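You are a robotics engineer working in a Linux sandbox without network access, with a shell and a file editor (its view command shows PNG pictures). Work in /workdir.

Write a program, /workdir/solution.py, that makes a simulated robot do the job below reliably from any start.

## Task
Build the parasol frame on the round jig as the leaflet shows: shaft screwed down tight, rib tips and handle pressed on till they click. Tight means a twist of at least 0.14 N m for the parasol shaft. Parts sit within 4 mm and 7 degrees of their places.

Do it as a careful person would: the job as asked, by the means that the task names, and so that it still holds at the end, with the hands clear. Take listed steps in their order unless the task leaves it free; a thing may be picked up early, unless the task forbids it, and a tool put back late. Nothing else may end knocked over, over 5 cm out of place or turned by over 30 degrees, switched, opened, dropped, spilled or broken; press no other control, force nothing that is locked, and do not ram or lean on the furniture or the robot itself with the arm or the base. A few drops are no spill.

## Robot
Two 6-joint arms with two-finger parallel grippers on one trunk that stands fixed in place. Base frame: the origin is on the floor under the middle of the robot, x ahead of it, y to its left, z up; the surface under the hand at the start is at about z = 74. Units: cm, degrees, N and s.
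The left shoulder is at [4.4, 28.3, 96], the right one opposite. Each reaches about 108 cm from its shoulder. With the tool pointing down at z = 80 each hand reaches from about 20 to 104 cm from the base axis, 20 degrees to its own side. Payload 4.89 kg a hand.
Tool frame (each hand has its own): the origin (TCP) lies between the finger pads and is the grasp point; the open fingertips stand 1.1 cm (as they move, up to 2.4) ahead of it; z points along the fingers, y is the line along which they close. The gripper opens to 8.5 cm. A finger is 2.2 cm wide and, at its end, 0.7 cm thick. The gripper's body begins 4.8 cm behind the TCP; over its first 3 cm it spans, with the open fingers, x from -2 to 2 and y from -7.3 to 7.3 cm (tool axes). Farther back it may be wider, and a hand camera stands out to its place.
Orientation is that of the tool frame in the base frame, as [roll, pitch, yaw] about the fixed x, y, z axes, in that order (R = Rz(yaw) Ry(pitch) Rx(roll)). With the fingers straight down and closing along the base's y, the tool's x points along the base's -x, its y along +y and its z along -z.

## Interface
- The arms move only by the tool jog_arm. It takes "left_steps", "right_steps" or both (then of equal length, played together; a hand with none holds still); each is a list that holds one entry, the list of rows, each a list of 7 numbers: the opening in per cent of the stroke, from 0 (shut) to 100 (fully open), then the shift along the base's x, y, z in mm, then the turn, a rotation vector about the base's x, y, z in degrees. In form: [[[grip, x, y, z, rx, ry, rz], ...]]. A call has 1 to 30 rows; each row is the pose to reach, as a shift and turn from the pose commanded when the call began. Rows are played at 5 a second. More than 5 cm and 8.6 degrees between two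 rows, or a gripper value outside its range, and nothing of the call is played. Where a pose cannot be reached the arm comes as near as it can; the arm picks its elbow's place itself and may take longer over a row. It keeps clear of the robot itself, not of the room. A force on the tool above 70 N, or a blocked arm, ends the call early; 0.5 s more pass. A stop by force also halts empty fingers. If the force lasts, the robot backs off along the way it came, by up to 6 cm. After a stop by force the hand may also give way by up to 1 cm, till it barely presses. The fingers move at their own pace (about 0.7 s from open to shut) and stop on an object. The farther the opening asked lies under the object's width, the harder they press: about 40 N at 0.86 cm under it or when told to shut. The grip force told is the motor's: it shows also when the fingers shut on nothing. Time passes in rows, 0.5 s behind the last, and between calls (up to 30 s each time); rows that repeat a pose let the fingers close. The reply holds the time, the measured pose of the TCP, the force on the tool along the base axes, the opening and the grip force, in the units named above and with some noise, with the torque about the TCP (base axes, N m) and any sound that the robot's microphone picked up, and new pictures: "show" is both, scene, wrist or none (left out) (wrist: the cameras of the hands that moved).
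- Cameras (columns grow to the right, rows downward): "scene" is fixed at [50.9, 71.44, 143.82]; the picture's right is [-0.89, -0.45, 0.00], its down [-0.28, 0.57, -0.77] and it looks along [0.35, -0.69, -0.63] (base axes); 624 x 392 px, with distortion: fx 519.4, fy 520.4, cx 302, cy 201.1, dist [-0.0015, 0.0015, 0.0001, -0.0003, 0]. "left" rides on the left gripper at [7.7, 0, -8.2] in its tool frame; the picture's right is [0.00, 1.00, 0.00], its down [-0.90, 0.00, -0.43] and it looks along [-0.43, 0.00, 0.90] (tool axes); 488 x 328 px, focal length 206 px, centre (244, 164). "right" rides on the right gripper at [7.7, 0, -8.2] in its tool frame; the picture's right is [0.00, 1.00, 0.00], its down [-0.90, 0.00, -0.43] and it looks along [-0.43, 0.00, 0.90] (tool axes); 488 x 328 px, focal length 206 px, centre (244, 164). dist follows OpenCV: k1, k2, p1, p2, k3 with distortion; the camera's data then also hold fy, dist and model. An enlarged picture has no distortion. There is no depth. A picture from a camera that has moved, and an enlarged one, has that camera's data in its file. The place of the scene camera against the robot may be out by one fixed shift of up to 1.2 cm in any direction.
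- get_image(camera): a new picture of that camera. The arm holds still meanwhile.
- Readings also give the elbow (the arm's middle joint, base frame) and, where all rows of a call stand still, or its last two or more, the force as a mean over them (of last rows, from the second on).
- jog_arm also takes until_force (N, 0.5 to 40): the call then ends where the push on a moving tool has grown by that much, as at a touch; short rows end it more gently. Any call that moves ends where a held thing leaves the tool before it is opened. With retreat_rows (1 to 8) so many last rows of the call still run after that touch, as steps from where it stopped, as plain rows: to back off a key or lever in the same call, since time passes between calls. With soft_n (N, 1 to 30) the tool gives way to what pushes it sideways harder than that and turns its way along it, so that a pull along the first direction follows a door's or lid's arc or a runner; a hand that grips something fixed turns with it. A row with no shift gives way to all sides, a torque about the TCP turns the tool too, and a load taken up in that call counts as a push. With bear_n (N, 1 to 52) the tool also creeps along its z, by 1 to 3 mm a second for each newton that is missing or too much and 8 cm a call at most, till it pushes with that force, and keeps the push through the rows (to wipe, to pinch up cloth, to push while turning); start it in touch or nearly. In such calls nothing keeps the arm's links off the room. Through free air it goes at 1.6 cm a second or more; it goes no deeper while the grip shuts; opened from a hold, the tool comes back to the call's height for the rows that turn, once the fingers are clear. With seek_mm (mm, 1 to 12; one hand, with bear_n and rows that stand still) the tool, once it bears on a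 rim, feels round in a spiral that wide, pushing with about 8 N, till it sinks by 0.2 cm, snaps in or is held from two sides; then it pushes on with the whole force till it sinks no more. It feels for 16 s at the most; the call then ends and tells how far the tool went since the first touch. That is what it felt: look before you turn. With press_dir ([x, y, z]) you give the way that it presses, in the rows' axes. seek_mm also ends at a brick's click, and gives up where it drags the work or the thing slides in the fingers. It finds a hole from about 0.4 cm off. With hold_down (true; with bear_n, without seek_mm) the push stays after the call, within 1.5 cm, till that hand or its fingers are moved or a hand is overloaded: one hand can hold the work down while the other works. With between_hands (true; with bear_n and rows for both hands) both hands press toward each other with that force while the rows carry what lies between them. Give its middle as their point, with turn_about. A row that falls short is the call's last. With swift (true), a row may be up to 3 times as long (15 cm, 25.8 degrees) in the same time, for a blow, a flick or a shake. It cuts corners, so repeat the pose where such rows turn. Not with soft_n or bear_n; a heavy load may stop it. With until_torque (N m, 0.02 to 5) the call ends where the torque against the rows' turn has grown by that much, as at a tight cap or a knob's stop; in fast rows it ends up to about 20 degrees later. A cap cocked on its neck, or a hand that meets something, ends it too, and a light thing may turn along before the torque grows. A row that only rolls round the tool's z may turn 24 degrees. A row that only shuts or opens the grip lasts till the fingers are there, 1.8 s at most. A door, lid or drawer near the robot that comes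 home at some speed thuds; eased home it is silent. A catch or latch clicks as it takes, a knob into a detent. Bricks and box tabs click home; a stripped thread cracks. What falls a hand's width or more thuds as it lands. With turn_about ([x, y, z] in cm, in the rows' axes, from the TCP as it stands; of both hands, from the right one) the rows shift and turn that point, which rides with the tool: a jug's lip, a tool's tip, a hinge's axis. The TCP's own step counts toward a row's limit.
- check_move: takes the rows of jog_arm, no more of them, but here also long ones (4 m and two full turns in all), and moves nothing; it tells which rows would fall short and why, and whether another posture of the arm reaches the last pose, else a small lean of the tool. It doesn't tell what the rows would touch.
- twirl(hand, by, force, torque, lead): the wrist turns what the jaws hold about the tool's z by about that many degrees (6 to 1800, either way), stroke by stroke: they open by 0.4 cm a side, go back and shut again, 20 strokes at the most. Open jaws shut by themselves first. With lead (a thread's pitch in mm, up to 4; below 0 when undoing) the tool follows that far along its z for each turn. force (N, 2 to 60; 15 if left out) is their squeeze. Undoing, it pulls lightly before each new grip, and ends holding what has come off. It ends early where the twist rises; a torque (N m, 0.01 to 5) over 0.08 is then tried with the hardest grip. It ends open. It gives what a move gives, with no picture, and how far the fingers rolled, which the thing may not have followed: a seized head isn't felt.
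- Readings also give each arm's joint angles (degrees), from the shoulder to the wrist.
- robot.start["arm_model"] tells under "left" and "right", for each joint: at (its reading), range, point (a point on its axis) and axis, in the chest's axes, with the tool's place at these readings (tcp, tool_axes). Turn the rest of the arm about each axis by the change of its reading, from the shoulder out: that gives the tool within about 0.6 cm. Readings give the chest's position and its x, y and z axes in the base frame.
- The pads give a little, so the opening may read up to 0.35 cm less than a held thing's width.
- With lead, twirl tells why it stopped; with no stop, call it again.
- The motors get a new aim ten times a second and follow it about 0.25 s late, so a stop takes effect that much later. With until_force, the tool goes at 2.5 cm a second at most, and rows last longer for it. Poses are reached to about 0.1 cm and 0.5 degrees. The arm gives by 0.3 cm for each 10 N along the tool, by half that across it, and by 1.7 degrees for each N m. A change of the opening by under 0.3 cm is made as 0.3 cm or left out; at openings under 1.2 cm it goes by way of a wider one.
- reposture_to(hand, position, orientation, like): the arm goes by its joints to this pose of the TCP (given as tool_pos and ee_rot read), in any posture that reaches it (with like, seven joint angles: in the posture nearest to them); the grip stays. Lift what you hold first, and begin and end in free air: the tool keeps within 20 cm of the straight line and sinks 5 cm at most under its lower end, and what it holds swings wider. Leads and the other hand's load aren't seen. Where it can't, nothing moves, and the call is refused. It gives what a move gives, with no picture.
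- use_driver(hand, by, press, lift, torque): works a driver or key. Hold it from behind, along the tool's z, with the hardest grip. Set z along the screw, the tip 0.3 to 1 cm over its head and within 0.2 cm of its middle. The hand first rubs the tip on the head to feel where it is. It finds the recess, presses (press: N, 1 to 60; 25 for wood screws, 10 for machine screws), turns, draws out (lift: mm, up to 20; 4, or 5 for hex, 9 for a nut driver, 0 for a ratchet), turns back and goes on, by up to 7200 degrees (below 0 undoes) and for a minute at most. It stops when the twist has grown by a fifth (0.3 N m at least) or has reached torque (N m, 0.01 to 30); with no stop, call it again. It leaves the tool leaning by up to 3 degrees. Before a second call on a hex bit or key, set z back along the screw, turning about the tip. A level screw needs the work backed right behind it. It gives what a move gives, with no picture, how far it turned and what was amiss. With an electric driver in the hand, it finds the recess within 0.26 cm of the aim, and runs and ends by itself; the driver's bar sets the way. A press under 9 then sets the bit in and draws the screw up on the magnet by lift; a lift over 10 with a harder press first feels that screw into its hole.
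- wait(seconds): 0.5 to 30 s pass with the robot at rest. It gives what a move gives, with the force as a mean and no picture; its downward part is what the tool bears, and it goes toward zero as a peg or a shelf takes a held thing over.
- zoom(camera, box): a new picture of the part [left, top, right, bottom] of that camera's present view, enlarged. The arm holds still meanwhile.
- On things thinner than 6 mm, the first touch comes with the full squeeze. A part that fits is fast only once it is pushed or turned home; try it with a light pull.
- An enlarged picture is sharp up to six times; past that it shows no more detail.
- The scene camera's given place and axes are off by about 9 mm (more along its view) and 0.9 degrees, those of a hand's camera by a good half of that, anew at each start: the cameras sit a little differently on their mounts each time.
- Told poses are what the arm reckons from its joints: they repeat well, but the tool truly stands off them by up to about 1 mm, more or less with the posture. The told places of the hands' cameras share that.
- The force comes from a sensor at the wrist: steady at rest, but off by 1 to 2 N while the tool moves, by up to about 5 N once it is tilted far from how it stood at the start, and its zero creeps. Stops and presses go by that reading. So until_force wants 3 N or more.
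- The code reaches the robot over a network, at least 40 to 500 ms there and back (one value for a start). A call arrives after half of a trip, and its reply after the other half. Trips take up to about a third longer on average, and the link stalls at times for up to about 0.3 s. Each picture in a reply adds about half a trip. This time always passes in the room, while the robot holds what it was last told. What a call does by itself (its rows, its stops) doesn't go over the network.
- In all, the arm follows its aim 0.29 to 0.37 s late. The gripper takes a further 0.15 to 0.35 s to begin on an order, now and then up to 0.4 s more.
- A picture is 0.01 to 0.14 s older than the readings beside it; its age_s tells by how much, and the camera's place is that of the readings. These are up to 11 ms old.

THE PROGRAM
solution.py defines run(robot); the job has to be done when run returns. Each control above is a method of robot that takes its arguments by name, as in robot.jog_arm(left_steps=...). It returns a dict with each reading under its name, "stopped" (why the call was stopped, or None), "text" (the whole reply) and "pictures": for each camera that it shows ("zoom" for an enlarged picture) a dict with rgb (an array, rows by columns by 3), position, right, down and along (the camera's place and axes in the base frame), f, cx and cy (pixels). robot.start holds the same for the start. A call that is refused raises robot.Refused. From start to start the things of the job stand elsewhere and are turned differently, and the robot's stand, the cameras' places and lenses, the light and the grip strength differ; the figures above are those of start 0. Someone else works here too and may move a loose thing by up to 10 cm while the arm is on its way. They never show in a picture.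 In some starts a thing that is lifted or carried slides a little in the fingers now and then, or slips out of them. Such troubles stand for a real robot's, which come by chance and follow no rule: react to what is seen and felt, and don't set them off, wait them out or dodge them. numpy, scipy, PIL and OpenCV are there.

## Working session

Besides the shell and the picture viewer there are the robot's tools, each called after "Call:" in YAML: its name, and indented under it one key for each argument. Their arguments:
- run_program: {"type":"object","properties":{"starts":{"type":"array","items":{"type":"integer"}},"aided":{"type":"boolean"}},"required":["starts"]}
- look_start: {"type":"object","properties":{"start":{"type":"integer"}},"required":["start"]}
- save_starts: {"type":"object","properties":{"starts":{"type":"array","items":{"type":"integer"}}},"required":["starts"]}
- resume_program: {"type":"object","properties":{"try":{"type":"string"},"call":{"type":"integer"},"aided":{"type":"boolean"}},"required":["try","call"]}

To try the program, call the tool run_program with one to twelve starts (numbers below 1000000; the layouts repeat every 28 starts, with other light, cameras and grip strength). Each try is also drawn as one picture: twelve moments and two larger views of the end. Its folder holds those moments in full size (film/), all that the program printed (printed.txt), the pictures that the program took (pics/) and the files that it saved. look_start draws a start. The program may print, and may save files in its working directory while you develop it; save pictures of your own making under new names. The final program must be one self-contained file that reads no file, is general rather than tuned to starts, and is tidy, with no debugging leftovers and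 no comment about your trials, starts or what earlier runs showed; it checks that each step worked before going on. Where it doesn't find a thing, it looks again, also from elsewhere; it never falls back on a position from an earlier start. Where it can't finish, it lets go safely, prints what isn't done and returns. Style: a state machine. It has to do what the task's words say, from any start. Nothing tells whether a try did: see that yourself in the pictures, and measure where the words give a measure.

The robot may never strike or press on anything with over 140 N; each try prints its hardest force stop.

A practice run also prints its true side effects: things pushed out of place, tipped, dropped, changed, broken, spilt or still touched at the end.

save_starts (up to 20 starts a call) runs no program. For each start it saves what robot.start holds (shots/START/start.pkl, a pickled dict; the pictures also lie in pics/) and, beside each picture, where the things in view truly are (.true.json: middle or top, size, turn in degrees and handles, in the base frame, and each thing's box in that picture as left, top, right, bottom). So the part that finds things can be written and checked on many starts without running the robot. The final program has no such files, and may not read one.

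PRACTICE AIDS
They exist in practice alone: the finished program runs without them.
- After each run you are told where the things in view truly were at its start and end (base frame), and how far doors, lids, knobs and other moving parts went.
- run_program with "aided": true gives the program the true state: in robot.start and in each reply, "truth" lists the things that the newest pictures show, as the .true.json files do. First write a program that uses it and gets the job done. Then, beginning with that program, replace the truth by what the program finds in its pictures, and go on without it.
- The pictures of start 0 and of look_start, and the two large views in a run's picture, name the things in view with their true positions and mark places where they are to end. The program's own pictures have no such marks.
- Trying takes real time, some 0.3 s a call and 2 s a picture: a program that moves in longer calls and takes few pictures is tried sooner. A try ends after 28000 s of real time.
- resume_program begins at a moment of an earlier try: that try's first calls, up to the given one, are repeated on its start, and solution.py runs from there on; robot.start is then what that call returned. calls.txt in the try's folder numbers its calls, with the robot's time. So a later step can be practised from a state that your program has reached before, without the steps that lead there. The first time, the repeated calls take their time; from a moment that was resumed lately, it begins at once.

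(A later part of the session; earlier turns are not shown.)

View /workdir/tmp/m.png

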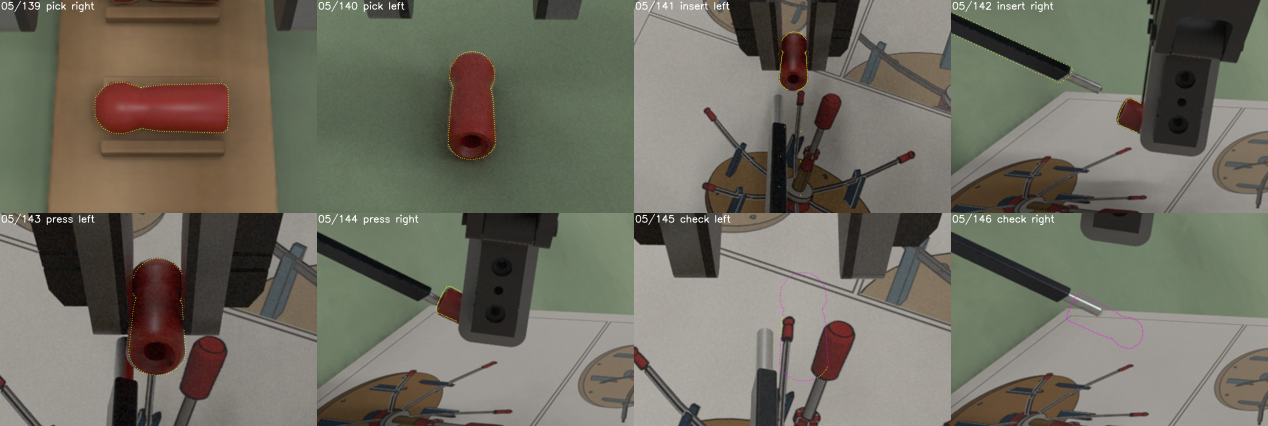

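```bash
cd /workdir && python3 tools/sf.py 2 1.3 039_start105 "141 142"; cat tools/sf.py; cat src/e_vision.py
```

```text
# sf.py cols scale RUN "idx" [RUN "idx" ...] : logged views with their final fits
exec(open('/workdir/dev/off.py').read())
ims=[]
for run,idx in zip(sys.argv[3::2],sys.argv[4::2]):
    D,V=load(run); L=D['log']
    for i in map(int,idx.split()):
        f=L[i].get('fits') or L[min(i+1,len(L)-1)].get('fits') or [[]]
        ims.append(show(V[i],[Thing(KINDS[n],p) for n,p in f[-1 if L[i]['tag']!='pick' else 0]],2,label=f'{run[-2:]}/{i} {V[i].tag} {V[i].side}'))
mont(ims,'/workdir/tmp/m.png',int(sys.argv[1]),float(sys.argv[2])/2)
# ---------------------------------------------------------------- matching models to pictures


@dataclass
class Lens:
    """Corrections for one hand camera: of its pose, its focal length and its colours."""
    mount: np.ndarray = field(default_factory=frame)
    scale: float = 1.0
    gain: np.ndarray = field(default_factory=lambda: np.ones(3))

    def balance(self, rgb):
        """Sets the gain by a picture whose greenest part is the table."""
        colours = cv2.blur(rgb.astype(np.float32), (9, 9)).reshape(-1, 3)
        greenness = colours[:, 1] / (colours[:, 0] + colours[:, 2] + 30)
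        self.gain = TABLE_COLOUR / np.median(colours[greenness > np.percentile(greenness, 80)], axis=0)


class View:
    """A picture, its camera, and the solids of the robot as it stood."""

    def __init__(self, picture, lens, robot):
        self.picture, self.lens, self.robot, self.raw = picture, lens, robot, picture["rgb"]
        axes = np.column_stack([picture[name] for name in ("right", "down", "along")])
        self.told = frame(picture["position"], Rotation.from_matrix(axes).as_matrix())
        self.told_focal, self.centre = picture["f"], np.array([picture["cx"], picture["cy"]]) - 0.5
        self.maps = {}

    @property
    def pose(self):
        return self.told @ self.lens.mount

    @property
    def focal(self):
        return self.told_focal * self.lens.scale

    @cached_property
    def rgb(self):
        return cv2.GaussianBlur((self.raw * self.lens.gain).astype(np.float32), (0, 0), 0.6)

    @cached_property
    def open(self):
        """Mask of the pixels that do not show the robot."""
        mask = np.ones(self.raw.shape[:2], np.uint8)
        for solid in self.robot:
            points = vertices(solid)
            ahead = apply(inv(self.pose), points)[:, 2] > 1.5
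            if ahead.mean() > 0.5:
                cv2.fillConvexPoly(mask, cv2.convexHull(self.pixels(points[ahead]).astype(np.int32)), 0)
        return mask

    def without(self, solids):
        """The same view with more solids masked out."""
        return View(self.picture, self.lens, self.robot + solids)

    def pixels(self, points):
        local = apply(inv(self.pose), points)
        return self.centre + self.focal * local[..., :2] / np.maximum(local[..., 2:], 0.5)

    def grain(self, points):
        """The size of a pixel at these points."""
        return norm(points - origin(self.pose), axis=-1) / self.focal

    def within(self, pixels):
        return ((pixels > 4) & (pixels < np.array(self.raw.shape[1::-1]) - 5)).all(-1)

    def shows(self, material, points):
        """Likeness to a material where points fall in the picture; NaN where they are out of view."""
        if material not in self.maps:
            values = np.where(self.open, likeness(material, self.rgb), np.nan)
            self.maps[material] = np.pad(values, 1, constant_values=np.nan)
        values = self.maps[material]
        pixels = np.clip(self.pixels(points) + 1.5, 0, np.array(values.shape[::-1]) - 1).astype(int)
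        return values[pixels[..., 1], pixels[..., 0]]


def outline(pieces, pose, view, count):
    """Points on the outline of convex pieces, and the unit directions in which the outline faces there."""
    pieces = [apply(pose, piece) for piece in pieces]
    hulls = []
    for piece in pieces:
        pixels = view.pixels(piece)
        order = cv2.convexHull(pixels.astype(np.float32), returnPoints=False)[:, 0]
        sides = np.roll(pixels[order], -1, 0) - pixels[order]
        hulls.append((piece[order], np.roll(piece[order], -1, 0), pixels[order], sides[:, ::-1] * [1, -1]))
    starts, ends, _, outward = map(np.concatenate, zip(*hulls))
    along = np.r_[0, np.cumsum(norm(outward, axis=1) + 1e-6)]
    samples = count * min(len(pieces), 3)
    places = np.interp((np.arange(samples) + 0.5) / samples * along[-1], along, np.arange(len(along)))
    side = places.astype(int)
    points = starts[side] + (places - side)[:, None] * (ends - starts)[side]
    outward = unit(outward[side])
    beyond = view.pixels(points) + 1.5 * outward
    free = np.all([(beyond @ normals.T > (normals * pixels).sum(1)).any(1) for _, _, pixels, normals in hulls], 0)
    facing = unit(np.cross(points - origin(view.pose), (ends - starts)[side]))
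    facing *= np.sign(((facing @ view.pose[:3, :2]) * outward).sum(1))[:, None]
    return points[free], facing[free]


def find_edges(view, material, points, facing, reach):
    """How far outward of each outline point the material ends, in cm; NaN where no such edge is within reach."""
    pixels = view.pixels(points)
    way = 100 * (view.pixels(points + 0.01 * facing) - pixels)
    step = max(0.5 / np.median(norm(way, axis=1)), reach / 30)
    count = int(np.ceil(reach / step))
    offsets = step * np.arange(-count - 9, count + 10)
    grid = (pixels[:, None] + offsets[:, None] * way[:, None]).astype(np.float32)
    colours = cv2.remap(view.rgb, grid[..., 0], grid[..., 1], cv2.INTER_LINEAR, borderMode=cv2.BORDER_REPLICATE)
    at, rows = np.arange(9, len(offsets) - 9), np.arange(len(points))
    contrast = norm(colours[:, at + 2] - colours[:, at - 2], axis=2)
    if material is mirror:
        ending = ramp(contrast, 3, 13)
    else:
        alike = likeness(material, colours)
        faint = ramp(contrast, 70, 30) if material is black else ramp(contrast, 150, 80)
        beyond = np.minimum(alike[:, at + 4], alike[:, at + 9]) * faint
        ending = np.maximum(alike[:, at - 3], alike[:, at - 6]) * (1 - beyond)
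    best = (ending * (contrast + 10) * (1 - 0.5 * np.abs(offsets[at]) / (count * step))).argmax(1)
    window = colours[rows[:, None], at[best, None] + np.arange(-6, 7)]
    inner, outer = window[:, :2].mean(1, keepdims=True), window[:, -2:].mean(1, keepdims=True)
    share = ((window - outer) * (inner - outer)).sum(2) / (((inner - outer) ** 2).sum(2) + 1e-6)
    found = offsets[at[best]] + step * (np.clip(share, -0.2, 1.2).sum(1) - 6.5)
    return np.where(ending[rows, best] > 0.4, found, np.nan)


@dataclass(eq=False)
class Guess:
    """A pose to be refined. `slack` is how far it may shift along and turn about the axes of `pivot`."""
    kind: Kind
    pose: np.ndarray
    slack: tuple
    pivot: np.ndarray = None
    around: list = field(default_factory=list)
    support: float = 0.0
    seen: float = 0.0

    def __post_init__(self):
        if self.pivot is None:
            self.pivot = frame(apply(self.pose, self.kind.middle))
        if self.kind.symmetry == ROUND:
            self.slack = self.slack * np.r_[1, 1, 1, 1 - (self.pose[:3, 2] @ self.pivot[:3, :3]) ** 2]

    @property
    def rating(self):
        return self.support * min(self.seen, 1)

    def edges(self, view, drift, reach):
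        """Visible outline points, their directions and distances to edges, and the visible share of the outline."""
        found, total = [(np.zeros((0, 3)), np.zeros((0, 3)), np.zeros(0))], 1e-6
        eye = origin(view.pose)
        for material, pieces in self.kind.shapes.items():
            points, facing = outline(pieces, frame(drift) @ self.pose, view, self.kind.detail)
            total += len(points)
            toward = unit(eye - points)
            visible = view.within(view.pixels(points))
            if visible.any():
                visible &= ~hidden(self.around, eye, points + 0.3 * toward)
                beyond = 15 if material is black else 0
                visible &= ~hidden(view.robot, eye - 4 * toward, points - beyond * toward, 0.05)
            if visible.any():
                points, facing = points[visible], facing[visible]
                found.append((points, facing, find_edges(view, material, points, facing, reach)))
        points, facing, offsets = map(np.concatenate, zip(*found))
        return points, facing, offsets, len(points) / total


def leverage(pivot, points, facing):
    """How far outline points move outward for each cm and degree of motion in the pivot's axes."""
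    return np.hstack([facing @ pivot[:3, :3], np.radians(np.cross(points - origin(pivot), facing) @ pivot[:3, :3])])


def refine(guesses, views, reach, drift=0.05, lens=None):
    """Moves the guesses till their outlines meet the edges in the views, and rates how well they do.

    Each camera may stand off its told place by about `drift`. If a lens is given, it is corrected as well.
    """
    slack = np.r_[np.ravel([guess.slack for guess in guesses]), [drift] * 3 * len(views), [0.6] * 6, 0.01] + 1e-5
    state, first_view = np.zeros(len(slack)), 6 * len(guesses)
    for span in np.geomspace(reach, min(reach, 0.15), 4 if reach > 0.3 else 2):
        blocks = []
        for (i, guess), (j, view) in itertools.product(enumerate(guesses), enumerate(views)):
            place = slice(first_view + 3 * j, first_view + 3 * j + 3)
            points, facing, offsets, seen = guess.edges(view, state[place], span)
            points, facing, found = points[offsets == offsets], facing[offsets == offsets], offsets[offsets == offsets]
            rows = np.zeros((len(found), len(slack)))
            rows[:, 6 * i:6 * i + 6], rows[:, place] = leverage(guess.pivot, points, facing), facing
            if lens:
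                rows[:, -7:-1] = -leverage(view.pose, points, facing)
                rows[:, -1] = -(facing @ view.pose[:3, 2]) * apply(inv(view.pose), points)[:, 2]
            blocks.append((rows, found, view.grain(points), np.full(len(found), seen / max(len(offsets), 1)),
                           np.full(len(found), i), [(i, seen)]))
        rows, offsets, blur, shares, owners, seen = map(np.concatenate, zip(*blocks))
        step, noise = np.zeros(len(slack)), 0.025 + 0.4 * blur
        for spread in span / np.array([2, 3, 5, 8, 12]):
            weights = 30 * shares / noise ** 2 / (1 + ((offsets - rows @ step) / np.maximum(spread, noise)) ** 2) ** 1.5
            step = np.linalg.solve(rows.T * weights @ rows + np.diag(slack ** -2.0),
                                   rows.T @ (weights * offsets) - state / slack ** 2)
        state += step
        met = shares * ramp(np.abs(offsets - rows @ step) / noise, 4, 0.5)
        for i, guess in enumerate(guesses):
            motion = guess.pivot @ twist(step[6 * i:6 * i + 6]) @ inv(guess.pivot)
            guess.pose, guess.pivot = motion @ guess.pose, motion @ guess.pivot
            guess.seen = seen[seen[:, 0] == i, 1].sum()
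            guess.support = met[owners == i].sum() / max(guess.seen, 0.12)
        if lens:
            lens.mount, lens.scale = lens.mount @ twist(step[-7:-1]), lens.scale * (1 + step[-1])
```

View /workdir/tmp/m.png

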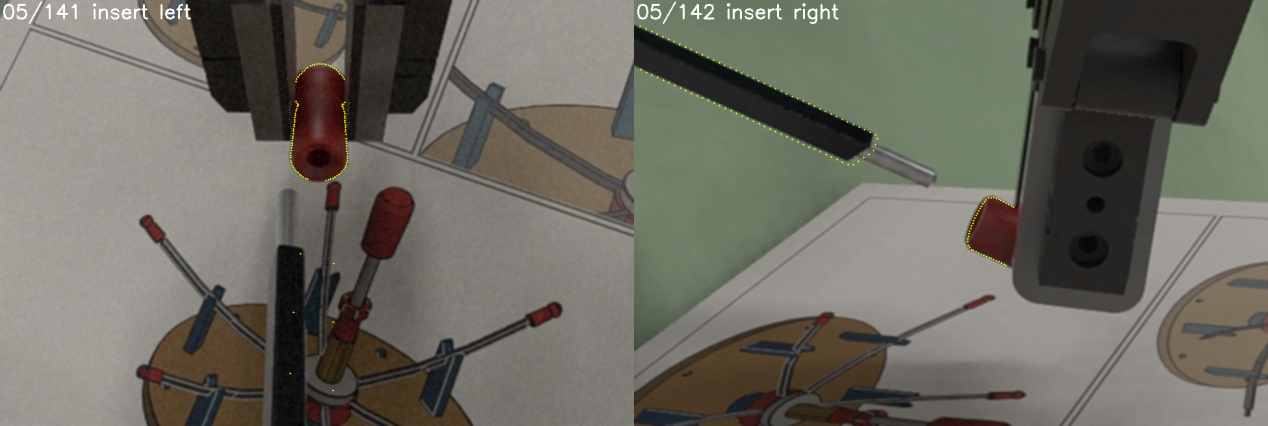

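```bash
cd /workdir && cat src/j_handling.py
```

```text
# ---------------------------------------------------------------- handling parts

HOVER_HEIGHT = 4.0
THREAD_LEAD = 0.11
THREAD_TURNS = 4
SEATED_TWIST = 0.06
NEEDED_TWIST = 0.14
AIMED_TWIST = 0.28
FRAME_LIFT = 2.6
LEAFLET_SHIFT = 2.8
NUDGE = 3.0


@dataclass(eq=False)
class Seat:
    """Where a part belongs: at `offset` in the frame of the part in the `base` seat.

    It meets the base `entry` before it is home, and a light push brings it to within `short` of home.
    A part that clicks is then pushed with `push` at the most. One that catches feels round as far as `seek`;
    it is tried again at places that lie `spacing` apart, and turned either way in steps of `swivel`.
    """
    kind: Kind
    base: object = None
    offset: np.ndarray = None
    entry: float = 0.0
    short: float = 0.0
    push: float = 0.0
    seek: float = 0.0
    spacing: tuple = (0.08, 0.08, 0)
    swivel: float = 0.0
    part: Thing = None

    @property
    def pose(self):
        return self.base.part.pose @ self.offset

    @property
    def axis(self):
        return self.pose[:3, 2]

    @property
    def place(self):
        return Place(self.pose, (self.entry + 0.7) * self.axis, self)

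    def trial(self, attempt, round_number):
        """The pose to aim for at an attempt; each round of attempts goes farther aside."""
        aside = spiral(attempt and attempt + 6 * (round_number % 3), self.spacing)
        return self.pose @ frame(aside) @ turn(Z, self.swivel * ((attempt + 1) // 2) * (-1) ** attempt)

    def height(self, pose):
        return (origin(pose) - origin(self.pose)) @ self.axis

    def guides(self, pose):
        """Whether a part in this pose is in the seat, if only part of the way."""
        return norm(origin(inv(self.pose) @ pose)[:2]) < 0.7 and -0.35 < self.height(pose) < self.entry

    def takes(self, pose, clicked):
        """Whether a part in this pose is in as far as a light push should bring it, and has not slipped past."""
        least = self.short - 0.6 if self.push and not clicked else -np.inf
        return least < self.height(pose) < max(self.short + 0.35, min(self.entry / 3, 0.8))

    def holds(self, pose, clicked):
        """Whether a part in this pose is home."""
        allowed = 0.35 + self.short if not self.push else 0.35 if clicked else self.short / 2
        return self.guides(pose) and self.height(pose) < allowed and angle_between(pose[:3, 2], self.axis) < 7


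def close_up(thing, centre, radius):
    """Some points of a thing, drawn in to within `radius` of a centre."""
    offsets = apply(thing.pose, thing.kind.points[::max(len(thing.kind.points) // 25, 1)]) - centre
    return centre + unit(offsets) * np.minimum(norm(offsets, axis=1, keepdims=True), radius)


def spiral(count, spacing):
    """The count-th of evenly spread points round the origin of the x-y plane."""
    return origin(turn(Z, 137.5 * count) @ shift(np.sqrt(count))) * spacing


def reach_in(arm, target):
    if arm.line(target, step=0.45, until_force=2 * TOUCH):
        raise Trouble(f"the {arm.side} hand met something before it was in place")
    arm.settle(target)


def take(arm, part, grasp, target):
    """Grips a part with the tool at `target`. Close above a surface, the fingers go down to it first."""
    width = grasp.station.width
    pads = balls(moved(target, hand_solids(width)[:2]))
    gap = gaps(arm.cell.scenery(part), pads[:, :3] - 0.45 * Z, pads[:, 3]).min() + 0.45
    if gap < 0.42:
        reach_in(arm, shift(z=0.45 - gap) @ target)
        arm.line(shift(z=-0.4 - gap) @ target, step=0.07, until_force=TOUCH)
        growth = fingertip(width) - fingertip(width + PLAY)
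        if growth > 0.05:
            arm.line(arm.pose @ shift(z=-growth))
    else:
        reach_in(arm, target)
    arm.grip(width - grasp.station.squeeze)
    if not (arm.gripping and -0.5 < arm.width - width < 0.25):
        found = arm.width
        arm.grip(width + PLAY)
        raise Trouble(f"the fingers closed to {found:.2f} cm on the {part.kind.name}, which is {width} cm wide")
    offset, rotation = difference(inv(arm.pose) @ target, frame())
    arm.load, arm.station = part, grasp.station
    arm.hold = frame(offset * [1, 0, 1]) @ turn(Y, rotation[1]) @ inv(grasp.pose)


def check_hold(arm):
    if not arm.gripping:
        raise Trouble(f"the {arm.load.kind.name} has left the fingers")


def same_hold(hold, other):
    return within(inv(hold), inv(other), 1.2, 7)


def draw_out(arm, way):
    stopped = arm.line(frame(way) @ arm.pose, step=0.5, until_force=5 * TOUCH)
    check_hold(arm)
    if stopped:
        name = arm.load.kind.name
        let_go(arm)
        raise Trouble(f"the {name} does not come free")


def let_go(arm):
    """Opens the fingers and draws them back."""
    arm.load = arm.offer = None
    arm.grip(max(arm.width, arm.station.width) + PLAY)
    arm.line(arm.pose @ shift(z=-APPROACH), step=0.9)


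def measure_hold(arm, views, marks=(), trust=0.04):
    """Finds how the part sits in the fingers and how the marks stand. A hold that has not changed gains by `trust`."""
    part, pivot = arm.load, arm.pose @ shift(z=1.5)

    def fit(pose, slack=SLID, credit=0.0, others=()):
        guesses = [Guess(part.kind, pose, slack, pivot, arm.cell.scenery(part))]
        for mark in others:
            kind = OUTER_RIB if mark.kind is RIB else mark.kind
            guesses.append(Guess(kind, mark.pose, kind.wobble, mark.pose, arm.cell.scenery(mark)))
        refine(guesses, views, 0.5, drift=0.1)
        return guesses[0].rating + credit - angle_between(pose[:3, 2], part.pose[:3, 2]) / 2500, guesses

    fits = [fit(part.pose, HELD_FAST, trust, marks), fit(part.pose, SLID, 0, marks)]
    poses = [part.pose @ about(part.kind.middle, turn(X, angle)) @ lookalike
             for angle in (0, 180) for lookalike in (frame(), *part.kind.lookalikes)]
    if fits[1][1][0].support < 0.7:
        poses += [pivot @ shift(x, 0, z) @ turn(Y, pitch) @ inv(pivot) @ part.pose
                  for x, z in ((0, 0), (-0.9, 0), (0.9, 0), (0, 0.9))
                  for pitch in (-45, -32, -20, -10, 0, 10, 20, 32, 45)]
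        poses += [part.pose @ shift(z=-sag) for sag in np.arange(0.8, part.kind.radius, 0.8)]
    fits.append(fit(max(map(fit, poses), key=itemgetter(0))[1][0].pose, SLID, -0.03, marks))
    held, *guesses = max(fits, key=itemgetter(0))[1]
    if held.support < 0.42:
        raise Trouble(f"the {part.kind.name} is not seen in the fingers")
    if part.kind is RIB:
        held = match_ends(held, views[-1], guesses)
    arm.hold = inv(arm.pose) @ part.kind.spun_like(held.pose, part.pose)
    for mark, guess in zip(marks, guesses):
        if mark.kind is not JIG and guess.support > 0.4:
            mark.pose = guess.pose
    part.pose = arm.pose @ arm.hold


def inspect_hold(arm):
    """Looks at the held part with both hand cameras, to find how it sits in the fingers."""
    part = arm.load
    check_hold(arm)
    points = close_up(part, part.middle, 10)
    points = np.vstack([points, points - 2 * Z])
    own = arm.picture(points)
    avoid = [unit(part.middle - origin(own.pose)), arm.pose[:3, 0], arm.pose[:3, 2]]
    measure_hold(arm, [own, arm.other.watch(points, arm.cell.scenery(part) + arm.solids, avoid)])


def feel_in(arm, seat, target):
    """Leads the held part into its seat, for which the tool is at `target`; tells whether it went in.

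    A rib may tilt the crown, so its push is eased off slowly: a crown that drops back can toss other ribs out.
    """
    for height in sorted({max(seat.entry - 1.5, 0), 0.8 * (seat.entry > 4), 0}, reverse=True):
        if arm.line(frame((height - 0.3) * seat.axis) @ target, step=0.12, until_force=TOUCH + 1):
            break
    if seat.seek and arm.gripping and not seat.takes(arm.load.pose, arm.cell.clicks):
        arm.jog([arm.pose] * 3, bear_n=2 * TOUCH, seek_mm=10 * seat.seek, press_dir=(-seat.axis).tolist())
    check_hold(arm)
    taken = seat.takes(arm.load.pose, arm.cell.clicks)
    if seat.kind is RIB:
        arm.line(frame(0.12 * seat.axis) @ arm.pose, step=0.03)
    return taken


def press_home(arm, seat):
    """Pushes the held part on, a little at a time, till it has clicked and bears on its seat."""
    start, rest = arm.pose, arm.force
    push = depth = 0.0
    while push < (3 * TOUCH if arm.cell.clicks else seat.push) and depth < seat.short + 0.9:
        if arm.line(frame(-(depth + 0.15) * seat.axis) @ start):
            break
        push, depth = (arm.force - rest) @ seat.axis, (origin(start) - origin(arm.pose)) @ seat.axis
    for _ in range(3):
        if (push := (arm.force - rest) @ seat.axis) > TOUCH:
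            arm.line(frame(0.018 * push * seat.axis) @ arm.pose)


def back_off(arm):
    """Draws the hand a little away from whatever it is close to."""
    solids = arm.cell.obstacles(arm)
    if arm.room(arm.joints[None], solids)[0] > 0.6:
        return
    back = -arm.pose[:3, 2]
    ways = unit(np.vstack([back, back + Z, ESCAPES]))
    poses = frame(ways[:, None] * np.linspace(0.5, 3, 6)[:, None]) @ arm.pose
    rooms = np.array([arm.room(joints, solids) if np.isfinite(joints).all() else np.full(6, -np.inf)
                      for joints in inverse(arm.sign, poses)])
    merits = rooms.mean(1) + 10 * np.minimum(rooms.min(1), 0) + 3 * (np.arange(len(ways)) < 3)
    arm.line(poses[np.argmax(merits), -1], step=0.45, until_force=3 * TOUCH)


def plan_shove(arm, thing, point, way, distance):
    """The cost and the first and last tool pose of the best stroke that slides a thing along a way.

    The fingertips start just before a point on or over the thing, with their lowest corner at its height.
    """
    tips = apply(ATTITUDES, corners((-1.1, 1.1), (-0.9, 0.9), [0]))
    offsets = tips[..., 2].min(1, keepdims=True) * Z + ((tips @ way).max(1, keepdims=True) + 0.7) * way
    tools = frame(point - offsets) @ ATTITUDES @ shift(z=-fingertip(0))
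    poses = [tools @ shift(z=-APPROACH)] + [frame(share * (distance + 0.7) * way) @ tools for share in (0, 0.5, 1)]
    joints = inverse(arm.sign, np.array(poses))
    costs = strain(joints).max(0) + np.abs(lean(tools) - 30) / 20
    costs += np.abs(tools[:, :3, 1] @ way) - tools[:, :3, 2] @ way
    order = np.argsort(costs)[:min(np.isfinite(costs).sum(), 600)]
    solids = arm.cell.scenery(thing) + arm.other.parked
    for postures, more in zip(joints, (thing.solids, thing.solids, [], [])):
        if len(order):
            order = order[arm.clearance(postures[order], solids + more, 0) > 0.1]
    for i in order[:10]:
        lengths = np.arange(0, 2, 0.1)
        touching = arm.clearance(inverse(arm.sign, frame(np.outer(lengths, way)) @ tools[i]), thing.solids, 0) < 0
        last = frame((lengths[touching.argmax()] + distance) * way) @ tools[i]
        if (touching.any() or point[2] > thing.heights.max()) and strain(inverse(arm.sign, last)) < 6:
            return costs[i], tools[i], last
    return np.inf, None, None


def shove(cell, thing, strokes, distance, force):
    """Slides a thing with shut fingers, by the first of the strokes (point, way) that a hand can make, if any.

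    From a point over the thing, the fingertips come down on its top and drag it.
    """
    for point, way in strokes:
        plans = [(*plan_shove(arm, thing, point, way, distance), arm) for arm in cell.arms]
        cost, first, last, arm = min(plans, key=itemgetter(0))
        if np.isfinite(cost):
            arm.other.park()
            arm.opening = 0
            arm.travel(first @ shift(z=-APPROACH))
            reach_in(arm, first)
            if point[2] > thing.heights.max():
                arm.line(shift(z=-1.4) @ first, step=0.07, until_force=TOUCH)
                arm.line(frame(distance * way) @ arm.pose, step=0.15, bear_n=TOUCH, press_dir=(-Z).tolist())
            arm.line(last, step=0.25, until_force=force)
            arm.line(first)
            arm.line(first @ shift(z=-APPROACH))
            thing.pose = frame(distance * way) @ thing.pose
            return True
    return False


def push_back(cell, leaflet):
    """Slides the leaflet backward, with the fingertips low on its middle."""
    strokes = [(apply(leaflet.pose @ SHEET, [0, 0, height]), leaflet.pose[:3, 0]) for height in (2, 5.5)]
    return shove(cell, leaflet, strokes, LEAFLET_SHIFT, 4 * TOUCH)


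def push_free(cell, part):
    """Slides a part a little toward where there is more room to take it."""
    body, solids, rated = carried(part.kind, part.pose), cell.scenery(part), []
    for way, (*centre, radius) in zip(ring(1, 0, 60), cell.random.choice(body[body[:, 3] > 0], 60)):
        path = body[:, :3] + 0.3 * Z + np.multiply.outer([0.5, 1], NUDGE * way)[:, None]
        blocked, goal = -gaps(solids, path, body[:, 3], cap=0).min(), part.middle + NUDGE * way
        room = gaps(solids, goal + np.outer([4, 8], Z), 0, cap=8).sum()
        point = np.append((centre - radius * way)[:2], max(part.heights.min() + 0.17, centre[2] - 0.5))
        if goal[0] > cell.table[0][0] + 4:
            cost = 8 * blocked + 2 * way[0] - room
            rated.append((cost + norm(centre - part.middle) / 4, point, way))
            rated.append((cost + 4, np.append((part.middle + 1.7 * way)[:2], part.heights.max() + 0.7), way))
    return shove(cell, part, [stroke for _, *stroke in sorted(rated, key=itemgetter(0))], NUDGE, 1.5 * TOUCH)


def begin_stroke(cell, shaft, station, least, span, lift=0.0):
    """Puts an open hand round a station of the shaft where it can turn it farthest clockwise, up to `span`.

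    Returns the arm and the tool poses of that stroke.
    """
    angles, best = np.arange(360, -360, -6), (-np.inf, None, None)
    for arm, tilt in itertools.product(cell.arms, range(-70, 71, 10)):
        grasp = grasp_pose(station, tilt)
        body = balls(moved(grasp, hand_solids(station.width)[4:]))
        if gaps(SHAFT.solids, body[:, :3], body[:, 3]).min() < 0.7:
            continue
        tools = shaft.pose @ turn(Z, angles) @ grasp
        joints = inverse(arm.sign, np.stack([tools, tools @ shift(z=-APPROACH), shift(z=lift) @ tools]))
        costs = strain(joints).max(0)
        good = costs < 5
        if good.any():
            good[good] = arm.clearance(joints[:2, good], cell.scenery(shaft), station.width + 2 * PLAY).min(0) > 0.3
        good[1:] &= np.abs(np.diff(joints[0], axis=0)).max(1) < 14
        for first in np.flatnonzero(good):
            count = np.argmin(np.r_[good[first:first + span // 6 + 1], False])
            merit = 50 * count / span - costs[first:first + count].mean() - abs(tilt) / 60
            if 6 * count > least and merit > best[0]:
                best = merit, arm, tools[first:first + count]
    if best[1] is None:
        raise Trouble("no hand has room to turn the shaft")
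    _, arm, tools = best
    arm.other.park()
    arm.opening, arm.station = station.width + 2 * PLAY, station
    arm.travel(tools[0] @ shift(z=-APPROACH))
    reach_in(arm, tools[0])
    return arm, tools


def twist_felt(arm, shaft):
    """The torque on the tool about the shaft's axis in N m, as the mean of a few readings."""
    torques = []
    for _ in range(3):
        arm.cell.call("wait", seconds=0.5)
        torques.append(arm.reading("moment") + np.cross(origin(arm.pose) - origin(shaft.pose), arm.force) / 100)
    return np.mean(torques, 0) @ shaft.pose[:3, 2]


def ease_off(arm, shaft):
    """Opens the fingers round the shaft; returns the twist that this takes off it."""
    loaded = twist_felt(arm, shaft)
    arm.grip(arm.station.width + 2 * PLAY)
    return loaded - twist_felt(arm, shaft)


def run_down(cell, shaft):
    """Screws the shaft down by its rod, which slips in the fingers before the thread can come to harm."""
    arm, tools = begin_stroke(cell, shaft, SHAFT.stations[-1], 30, 200)
    turns, firm_strokes = (len(tools) - 1) / 60, 0
    for turned in np.arange(turns, 2 * THREAD_TURNS, turns):
        arm.grip(0)
        arm.play(frame(np.outer(np.linspace(0, -THREAD_LEAD * turns, len(tools)), Z)) @ tools)
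        firm_strokes = firm_strokes + 1 if ease_off(arm, shaft) > SEATED_TWIST else 0
        if firm_strokes >= 2 and turned > THREAD_TURNS:
            break
        arm.play(tools[::-1])
    let_go(arm)


def tighten(cell, shaft):
    """Turns the shaft on by its nut, in small steps; returns the twist that it took."""
    arm, tools = begin_stroke(cell, shaft, Station(shift(z=2.8), 2.0), 30, 60)
    tools = about(origin(shaft.pose), turn(shaft.pose[:3, 2], -np.arange(0, 6 * len(tools) - 5, 3))) @ tools[0]
    for _ in range(5):
        rest = twist_felt(arm, shaft)
        arm.grip(0)
        for step in range(1, len(tools)):
            arm.jog([tools[step]] * 3, tools[step - 1])
            if twist_felt(arm, shaft) - rest > AIMED_TWIST:
                break
        felt = ease_off(arm, shaft)
        if felt > (NEEDED_TWIST + AIMED_TWIST) / 2:
            break
        arm.play(tools[step::-1])
    let_go(arm)
    return felt


def turn_frame(cell, shaft, things):
    """Lifts the frame by its shaft and sets it back one fork farther clockwise; the poses of `things` turn along."""
    arm, tools = begin_stroke(cell, shaft, Station(shift(z=9.2), 1.0), 60, 60, FRAME_LIFT)
    up = shift(z=FRAME_LIFT)
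    arm.grip(0)
    arm.line(up @ tools[0], step=0.3)
    arm.play(up @ tools.repeat(2, axis=0))
    for thing in things:
        thing.pose = about(things[0].middle, turn(Z, -60)) @ thing.pose
    for attempt in range(15):
        target = frame(spiral(attempt, 0.08)) @ tools[-1]
        arm.settle(up @ target)
        arm.line(shift(z=-0.3) @ target, step=0.12, until_force=TOUCH + 2)
        if origin(arm.pose)[2] < origin(target)[2] + 0.7:
            return let_go(arm)
    raise Trouble("the frame does not go back into the jig")
```

```bash
cd /workdir && cat src/f_finding.py; cat dev/off.py
```

```text
# ---------------------------------------------------------------- finding things on the table

GRID = 0.25
FARTHEST_X = 113.0
BERTHED = (0.3, 0.3, 0.06, 0.5, 0.5, 1)
RESTING = (1.0, 1.0, 0.06, 0.3, 0.3, 15)
HELD_FAST = (0.03, 0.08, 0.04, 0.5, 0.7, 0.5)
SLID = (0.4, 0.1, 0.4, 0.7, 6, 0.7)
JOLTED = (0.3, 0.3, 0.5, 4, 4, 3)
ASKEW = (1.0, 1.0, 1.0, 15, 15, 15)
TIPPED_IN_FORK = [rib_point(FORK_SPAN[1]) @ turn(Y, pitch) @ inv(rib_point(FORK_SPAN[1] - slide))
                  for pitch in (20, 32, 44, 56) for slide in (0, 0.8, 1.6, 2.8, 4.2)]


def lattice(low, high, level, step):
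    xs, ys = np.meshgrid(np.arange(low[0], high[0], step), np.arange(low[1], high[1], step), indexing="ij")
    return np.stack([xs, ys, np.full(xs.shape, float(level))], -1)


def fuse(material, views, points, doubt=1e-12):
    """Mean likeness of points to a material. Near and steep views count most; `doubt` fades what few of them show."""
    total, weight = 0, doubt
    for view in views:
        values, rays = view.shows(material, points), origin(view.pose) - points
        trust = np.isfinite(values) * np.abs(rays[..., 2]) / (rays ** 2).sum(-1) ** 2
        total, weight = total + trust * np.nan_to_num(values), weight + trust
    return (total / weight).astype(np.float32)


def table_corners(views, level):
    """The near right and the far left corner of the green top."""
    points = lattice((10, -110), (160, 110), level, 0.5)
    mask = cv2.morphologyEx((fuse(green, views, points) > 0.5).astype(np.uint8), cv2.MORPH_OPEN, np.ones((5, 5)))
    count, labels, sizes, _ = cv2.connectedComponentsWithStats(mask)
    if count < 2:
        raise Trouble("the table is not in sight")
    top = np.isin(labels, 1 + np.flatnonzero(sizes[1:, 4] > 0.3 * sizes[1:, 4].max()))
    rows, columns = (np.flatnonzero(sums > 0.25 * sums.max()) for sums in (top.sum(1), top.sum(0)))
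    return points[rows[0], columns[0]], points[rows[-1], columns[-1]]


def stencil(pieces):
    """Weights that tell the footprint of convex pieces from a band round it."""
    half = int(max(np.abs(piece[:, :2]).max() for piece in pieces) / GRID) + 5
    inside = np.zeros((2 * half + 1,) * 2, np.uint8)
    for piece in pieces:
        cv2.fillConvexPoly(inside, cv2.convexHull(np.rint(half + piece[:, 1::-1] / GRID).astype(np.int32)), 1)
    band = cv2.dilate(inside, cv2.getStructuringElement(cv2.MORPH_ELLIPSE, (7, 7))) - inside
    return (inside / inside.sum() - band / band.sum()).astype(np.float32)


def peaks(score, radius):
    """Where a chart of scores is highest, and where else it comes close to that, away from its border."""
    border = int(np.ceil(0.2 * radius / GRID))
    score = np.pad(score[border:-border, border:-border], border)
    tops = np.where(score == maximum_filter(score, int(2 * radius / GRID) + 1), score, 0).ravel()
    best, *others = np.argsort(tops)[:-4:-1]
    return [np.unravel_index(i, score.shape) for i in [best] + [i for i in others if tops[i] > 0.75 * tops[best]]]


def match(kind, pose, slack, views, around, drift=0.06):
    """The guess that fits the views best near a pose or near one of its lookalikes."""
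    def fit(start):
        guess = Guess(kind, start, slack, around=around)
        if views:
            refine([guess], views, np.clip(0.12 * kind.radius, 0.6, 3), drift)
        return guess

    first = fit(pose)
    others = [fit(first.pose @ lookalike) for lookalike in kind.lookalikes if first.rating > 0.25]
    best = max([first] + others, key=lambda guess: guess.rating)
    best.pose = kind.spun_like(best.pose, pose)
    return best


def match_ends(rib, view, marks):
    """Slides the guess of a rib along its arc till its ends meet those in a view from the side.

    The guesses of the marks fix the camera's place. If both ends show, the search goes far.
    """
    def fit(angle):
        pose = centre @ turn(Y, angle) @ inv(RIB_ARC_CENTRE)
        guess = Guess(RIB_ENDS, pose, (0, 0, 0, 0, 1, 0), centre, rib.around)
        refine([guess, *marks], [view], 0.8, drift=0.1)
        return guess

    centre = rib.pose @ RIB_ARC_CENTRE
    near = fit(0)
    far = [fit(angle) for angle in np.arange(-4.2, 4.3, 1.2) if near.seen > 0.6]
    return max([near] + far, key=lambda guess: guess.rating + 0.06 * (guess is near))


def chords(points, length, count, random):
    """Random frames that stand at one of the points, with their x toward another that is about a length away."""
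    starts = random.choice(points, count)
    ways = random.choice(points, (12, count)) - random.normal(starts, 0.05)
    along = unit(ways[np.abs(norm(ways, axis=2) - length).argmin(0), np.arange(count)])
    across = unit(np.cross(along, random.normal(size=(count, 3))))
    return frame(starts, np.stack([along, across, np.cross(along, across)], -1))


def leaders(scores, poses, most):
    """The poses by falling score, with no more than `most` from any one patch of the table."""
    poses, counts = poses[np.argsort(-scores)], defaultdict(itertools.count)
    return poses[[next(counts[x, y]) < most for x, y, _ in origin(poses) // 6]]


def distinct(kind, scores, poses, most):
    """The best scored poses that differ from each other."""
    kept, centred = [], frame(kind.middle)
    for i in np.argsort(scores)[::-1]:
        if scores[i] < 0.1 or len(kept) == most:
            break
        if not any(within(kind.spun_like(poses[i], other) @ centred, other @ centred, 1.2, 25) for other in kept):
            kept.append(poses[i])
    return kept


class Search:
    """Looks for things in a set of views. Each find is added to `things`, which are not found twice."""

    def __init__(self, views, table, things, drift=0.06):
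        self.views, self.corners, self.things, self.drift = views, table, things, drift
        self.table = lattice(*table, table[0][2], GRID)
        self.maps = {}

    @property
    def solids(self):
        return [solid for thing in self.things for solid in thing.solids]

    def floor(self):
        """The table's points, raised to the tops of the holders on it."""
        points = self.table.copy()
        for top in (thing.solids[0] for thing in self.things if not thing.kind.stations):
            points[gaps([top], self.table + 0.3 * Z, 0) < 0, 2] = origin(top.pose)[2] + top.half[2]
        return points

    def chart(self, kind, material, floor, height):
        """Likeness to a material at a height over the floor, without what known things account for."""
        height = min(height, 2.5)
        points = floor + height * Z
        if not kind.stations:
            return fuse(material, self.views, points) * (floor[..., 2] == self.table[..., 2])
        if (material, height) not in self.maps:
            self.maps[material, height] = fuse(material, self.views, points)
        alike = [solid for thing in self.things if material in thing.kind.shapes for solid in thing.solids]
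        return self.maps[material, height] * (gaps(alike, points, 0.3) > 0)

    def sightings(self, kind):
        """Resting poses whose footprints stand out in the charts."""
        floor, found = self.floor(), []
        for leaning in kind.leanings:
            rests, rated = kind.rests(leaning, min(ROUND, np.degrees(0.45 / min(kind.radius, 8)))), []
            charts = {material: self.chart(kind, material, floor, apply(rests[0], np.vstack(pieces))[:, 2].mean())
                      for material, pieces in kind.shapes.items()}
            for rest in rests:
                score = sum(cv2.filter2D(charts[material], -1, stencil([apply(rest, piece) for piece in pieces]))
                            for material, pieces in kind.shapes.items())
                rated += [(score[peak], frame(floor[peak]) @ rest) for peak in peaks(score, kind.radius)]
            found += distinct(kind, *zip(*rated), 2 + 6 // len(kind.leanings))
        return found

    def strays(self, kind, spot, step=0.25, count=40000):
        """Poses in any attitude round a spot that fill space of the kind's colours in which nothing known stands."""
        near, far = np.minimum(self.corners, [FARTHEST_X, np.inf, np.inf])
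        low, high = np.clip([spot - 17 - kind.radius, spot + 17 + kind.radius], near, far)
        points = np.stack([lattice(low, high + step, low[2] + height, step) for height in np.arange(0, 11, step)])
        space = np.max([[fuse(material, self.views, layer, 4e-5) for layer in points] for material in kind.shapes], 0)
        space[space > 0.2] *= gaps(self.solids, points[space > 0.2], 0.15) > 0
        seeds = points[space - uniform_filter(space, int((2 * np.ptp(kind.points, axis=0).min() + 1) / step)) > 0.27]
        if not len(seeds):
            return []
        space **= 2
        random, reach = np.random.default_rng(0), np.ptp(kind.points, axis=0) / 2 + 1
        probes = random.uniform(-reach, reach, (20000, 3))
        outside = gaps(kind.solids, probes + kind.middle, 0)
        inner, band = probes[outside < -0.08][:50], probes[np.abs(outside - 0.6) < 0.2][:50]

        def score(poses):
            inside, around = (map_coordinates(space, (apply(poses, each) - low).T[[2, 0, 1]] / step, order=1).T.mean(-1)
                              for each in (inner, band))
            return inside - around

        poses = chords(seeds, 0.7 * kind.radius, count, random) @ inv(chords(inner, 0.7 * kind.radius, count, random))
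        poses = poses[angle_between(poses[:, :3, 2], Z) < max(kind.leanings) + 60]
        poses = leaders(np.concatenate([score(some) for some in np.array_split(poses, 10)]), poses, 30)[:240]
        for spread in np.geomspace(0.5, 0.05, 20):
            shifts, turns = random.normal(0, spread, (2, 40, 3)) * np.linspace(0, 1, 40)[:, None]
            turns = Rotation.from_rotvec(turns * reach / reach.max() / 1.5).as_matrix()
            trials = poses[:, None] @ frame(shifts * reach / 2, turns)
            poses = trials[np.arange(len(poses)), score(trials).argmax(1)]
        poses = leaders(score(poses), poses, 8)
        return distinct(kind, score(poses), poses @ frame(-kind.middle), 12)

    def vacant(self, kind, poses):
        """Those of the poses that no known thing of the kind takes up."""
        taken = [thing.pose for thing in self.things if thing.kind is kind]
        return [pose for pose in poses if all(norm(origin(pose - other)) > 1 for other in taken)]

    def berths(self, kind):
        poses = [thing.pose @ berth for thing in self.things for berth in thing.kind.berths.get(kind, [])]
        return self.vacant(kind, poses)

    def test(self, kind, pose, slack):
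        """Refines a pose in the views that show it largest."""
        middle = apply(pose, kind.middle)
        views = [view for view in self.views if np.isfinite(view.shows(green, apply(pose, kind.points))).mean() > 0.4]
        views.sort(key=lambda view: view.grain(middle))
        coarsest = max([kind.radius / 60] + [1.5 * view.grain(middle) for view in views[:2]])
        views = [view for view in views if view.grain(middle) < coarsest][:4 + int(kind.radius / 4)]
        return match(kind, pose, slack, views, self.solids, self.drift)

    def unseated(self, rib):
        """Whether the views show that a fitted rib has left its place, or lies too high at the crown or the fork."""
        others = Search(self.views, self.corners, [thing for thing in self.things if thing is not rib])
        guess = others.test(RIB, rib.pose, JOLTED)
        rise = max(((guess.pose - rib.pose) @ rib_point(radius))[2, 3] for radius in (RIB_PIN[0], FORK_SPAN[0]))
        return guess.seen > 1 and (guess.support < 0.22 or rise > 0.55)

    def plausible(self, guess):
        """Whether a guess is over the table, outside of the known things, and resting on something."""
        body = carried(guess.kind, guess.pose)
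        (front, right, level), (back, left, _), (xs, ys, zs, radii) = *self.corners, body.T
        room = gaps(guess.around, body[:, :3], 0)
        free = (xs < back - 1.2) & (ys > right + 1) & (room > 0)
        borne = (np.minimum(room, zs - level) - radii).min() < 0.6
        return free.mean() > 0.85 and xs.mean() > front + 0.4 and ys.mean() < left - 0.4 and borne

    def without(self, solids):
        """The same search with some solids masked out of the views."""
        return Search([view.without(grown(solids, 0.25)) for view in self.views], self.corners, self.things)

    def astray(self, kind, seats, spot):
        """Guesses at the seats and round a spot. Known things of like colours and the jig's forks are masked out."""
        alike = [thing for thing in self.things if thing.kind.shapes.keys() & kind.shapes.keys()]
        clear = self.without([solid for thing in alike for solid in thing.solids])
        poses = clear.without(posts(self.things)).strays(kind, spot)
        poses += [shift(z=0.4) @ pose for pose in self.sightings(kind)]
        guesses = [guess for pose in poses if self.plausible(guess := clear.test(kind, pose, ASKEW))
                   and self.test(kind, guess.pose, HELD_FAST).rating > 0.35]
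        upsets = TIPPED_IN_FORK if kind is RIB else []
        return guesses + [self.test(kind, seat @ upset, ASKEW)
                          for seat in self.vacant(kind, seats) for upset in [frame(), *upsets]]

    def right_way_round(self, rib):
        """A rib's bar looks the same end for end; the bright spigot tells how it lies."""
        poses = rib @ RIB_CHORD @ turn(Z, [0, 180]) @ inv(RIB_CHORD)
        return poses[fuse(steel, self.views, apply(poses @ RIB_END, np.outer([0.3, 0.6, 0.9], Z))).sum(1).argmax()]

    def find(self, kind, seats=(), spot=None):
        """The best supported thing of a kind, or None. If one was lost at a spot, it need not lie flat."""
        berthed = [guess for pose in self.berths(kind) if (guess := self.test(kind, pose, BERTHED)).rating > 0.4]
        resting = berthed or [guess for pose in self.sightings(kind)
                              if (guess := self.test(kind, pose, RESTING)).rating > 0.52 and self.plausible(guess)]
        need, astray = max([0.52] + [guess.rating + 0.06 for guess in resting]), []
        if spot is not None and not berthed and need < 0.92:
            astray = [guess for guess in self.astray(kind, seats, spot) if guess.rating > need]
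        if not resting + astray:
            return None
        pose = max(resting + astray, key=lambda guess: guess.rating).pose
        if kind is RIB and not berthed:
            pose = self.right_way_round(pose)
        self.things.append(Thing(kind, pose, bool(astray)))
        return self.things[-1]
import glob,pickle,sys,time,json
for f in sorted(glob.glob('/workdir/src/*.py')): exec(compile(open(f).read(),f,'exec'))
sys.path.insert(0,'/workdir/tools')
from mont import mont
np.set_printoptions(precision=2,suppress=True,linewidth=200)
KINDS={k.name:k for k in (JIG,*INVENTORY)}
class Lazy:
    def __init__(s,run,D): s.run,s.D=run,D
    def __len__(s): return len(s.D['log'])
    def __getitem__(s,i):
        if isinstance(i,slice): return [s[j] for j in range(*i.indices(len(s)))]
        D=s.D; l=dict(D['log'][i])
        if 'img' in l:
            n,a,b=l['img']; f=open(f'/workdir/runs/{s.run}/{n}','rb'); f.seek(a); l['rgb']=cv2.imdecode(np.frombuffer(f.read(b),'u1'),1)
        elif 'rgb' not in l: l['rgb']=np.zeros((328,488,3),'u1')
        class Rb: start=dict(D['start'],**l['read'])
        c=Cell(Rb); v=View(l,Lens(*l['lens']),c.left.solids+c.right.solids); v.tag=l['tag']; v.side=l['side']; v.read=l['read']; v.cell=c; v.call=l.get('call'); v.truth=l.get('truth')
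        v.things=[Thing(KINDS[n],p) for n,p in l['things'] if n in KINDS]; return v
def load(run):
    D=pickle.load(open(f'/workdir/runs/{run}/log.pkl','rb')); return D,Lazy(run,D)
def show(v,gs=(),s=1,reach=.2,label=''):
    im=cv2.resize((255*np.clip(v.rgb[...,::-1]/230,0,1)**.8).astype('u1'),None,fx=s,fy=s,interpolation=cv2.INTER_CUBIC)
    for g in gs:
        if isinstance(g,Thing): g=Guess(g.kind,g.pose,RESTING,around=[x for t in gs if t is not g for x in moved(t.pose,t.kind.solids)])
        P,F,O,_=g.edges(v,np.zeros(3),reach)
        for p,f,o in zip(P,F,O):
            cv2.circle(im,tuple(np.round((v.pixels(p)+.5)*s-.5).astype(int).tolist()),1 if s>1 else 0,(0,255,255) if o==o else (255,0,255),-1)
            if o==o and s>1: cv2.circle(im,tuple(np.round((v.pixels(p+o*f)+.5)*s-.5).astype(int).tolist()),0,(255,255,0))
    if v.pose[2,1]>0: im=im[::-1,::-1].copy()
    cv2.putText(im,label,(3,14*s),0,.5*s,(255,255,255),s)
    return im
def six(M): return np.r_[origin(M),rotation_vector(M[:3,:3])]
def truths(n):
    T={}
    for f in glob.glob(f'/workdir/shots/{n%28}/pics/*.true.json'):
        for t in json.load(open(f))['things']: T[t['name'],tuple(t['centre'])]=t
    return list(T.values())
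```

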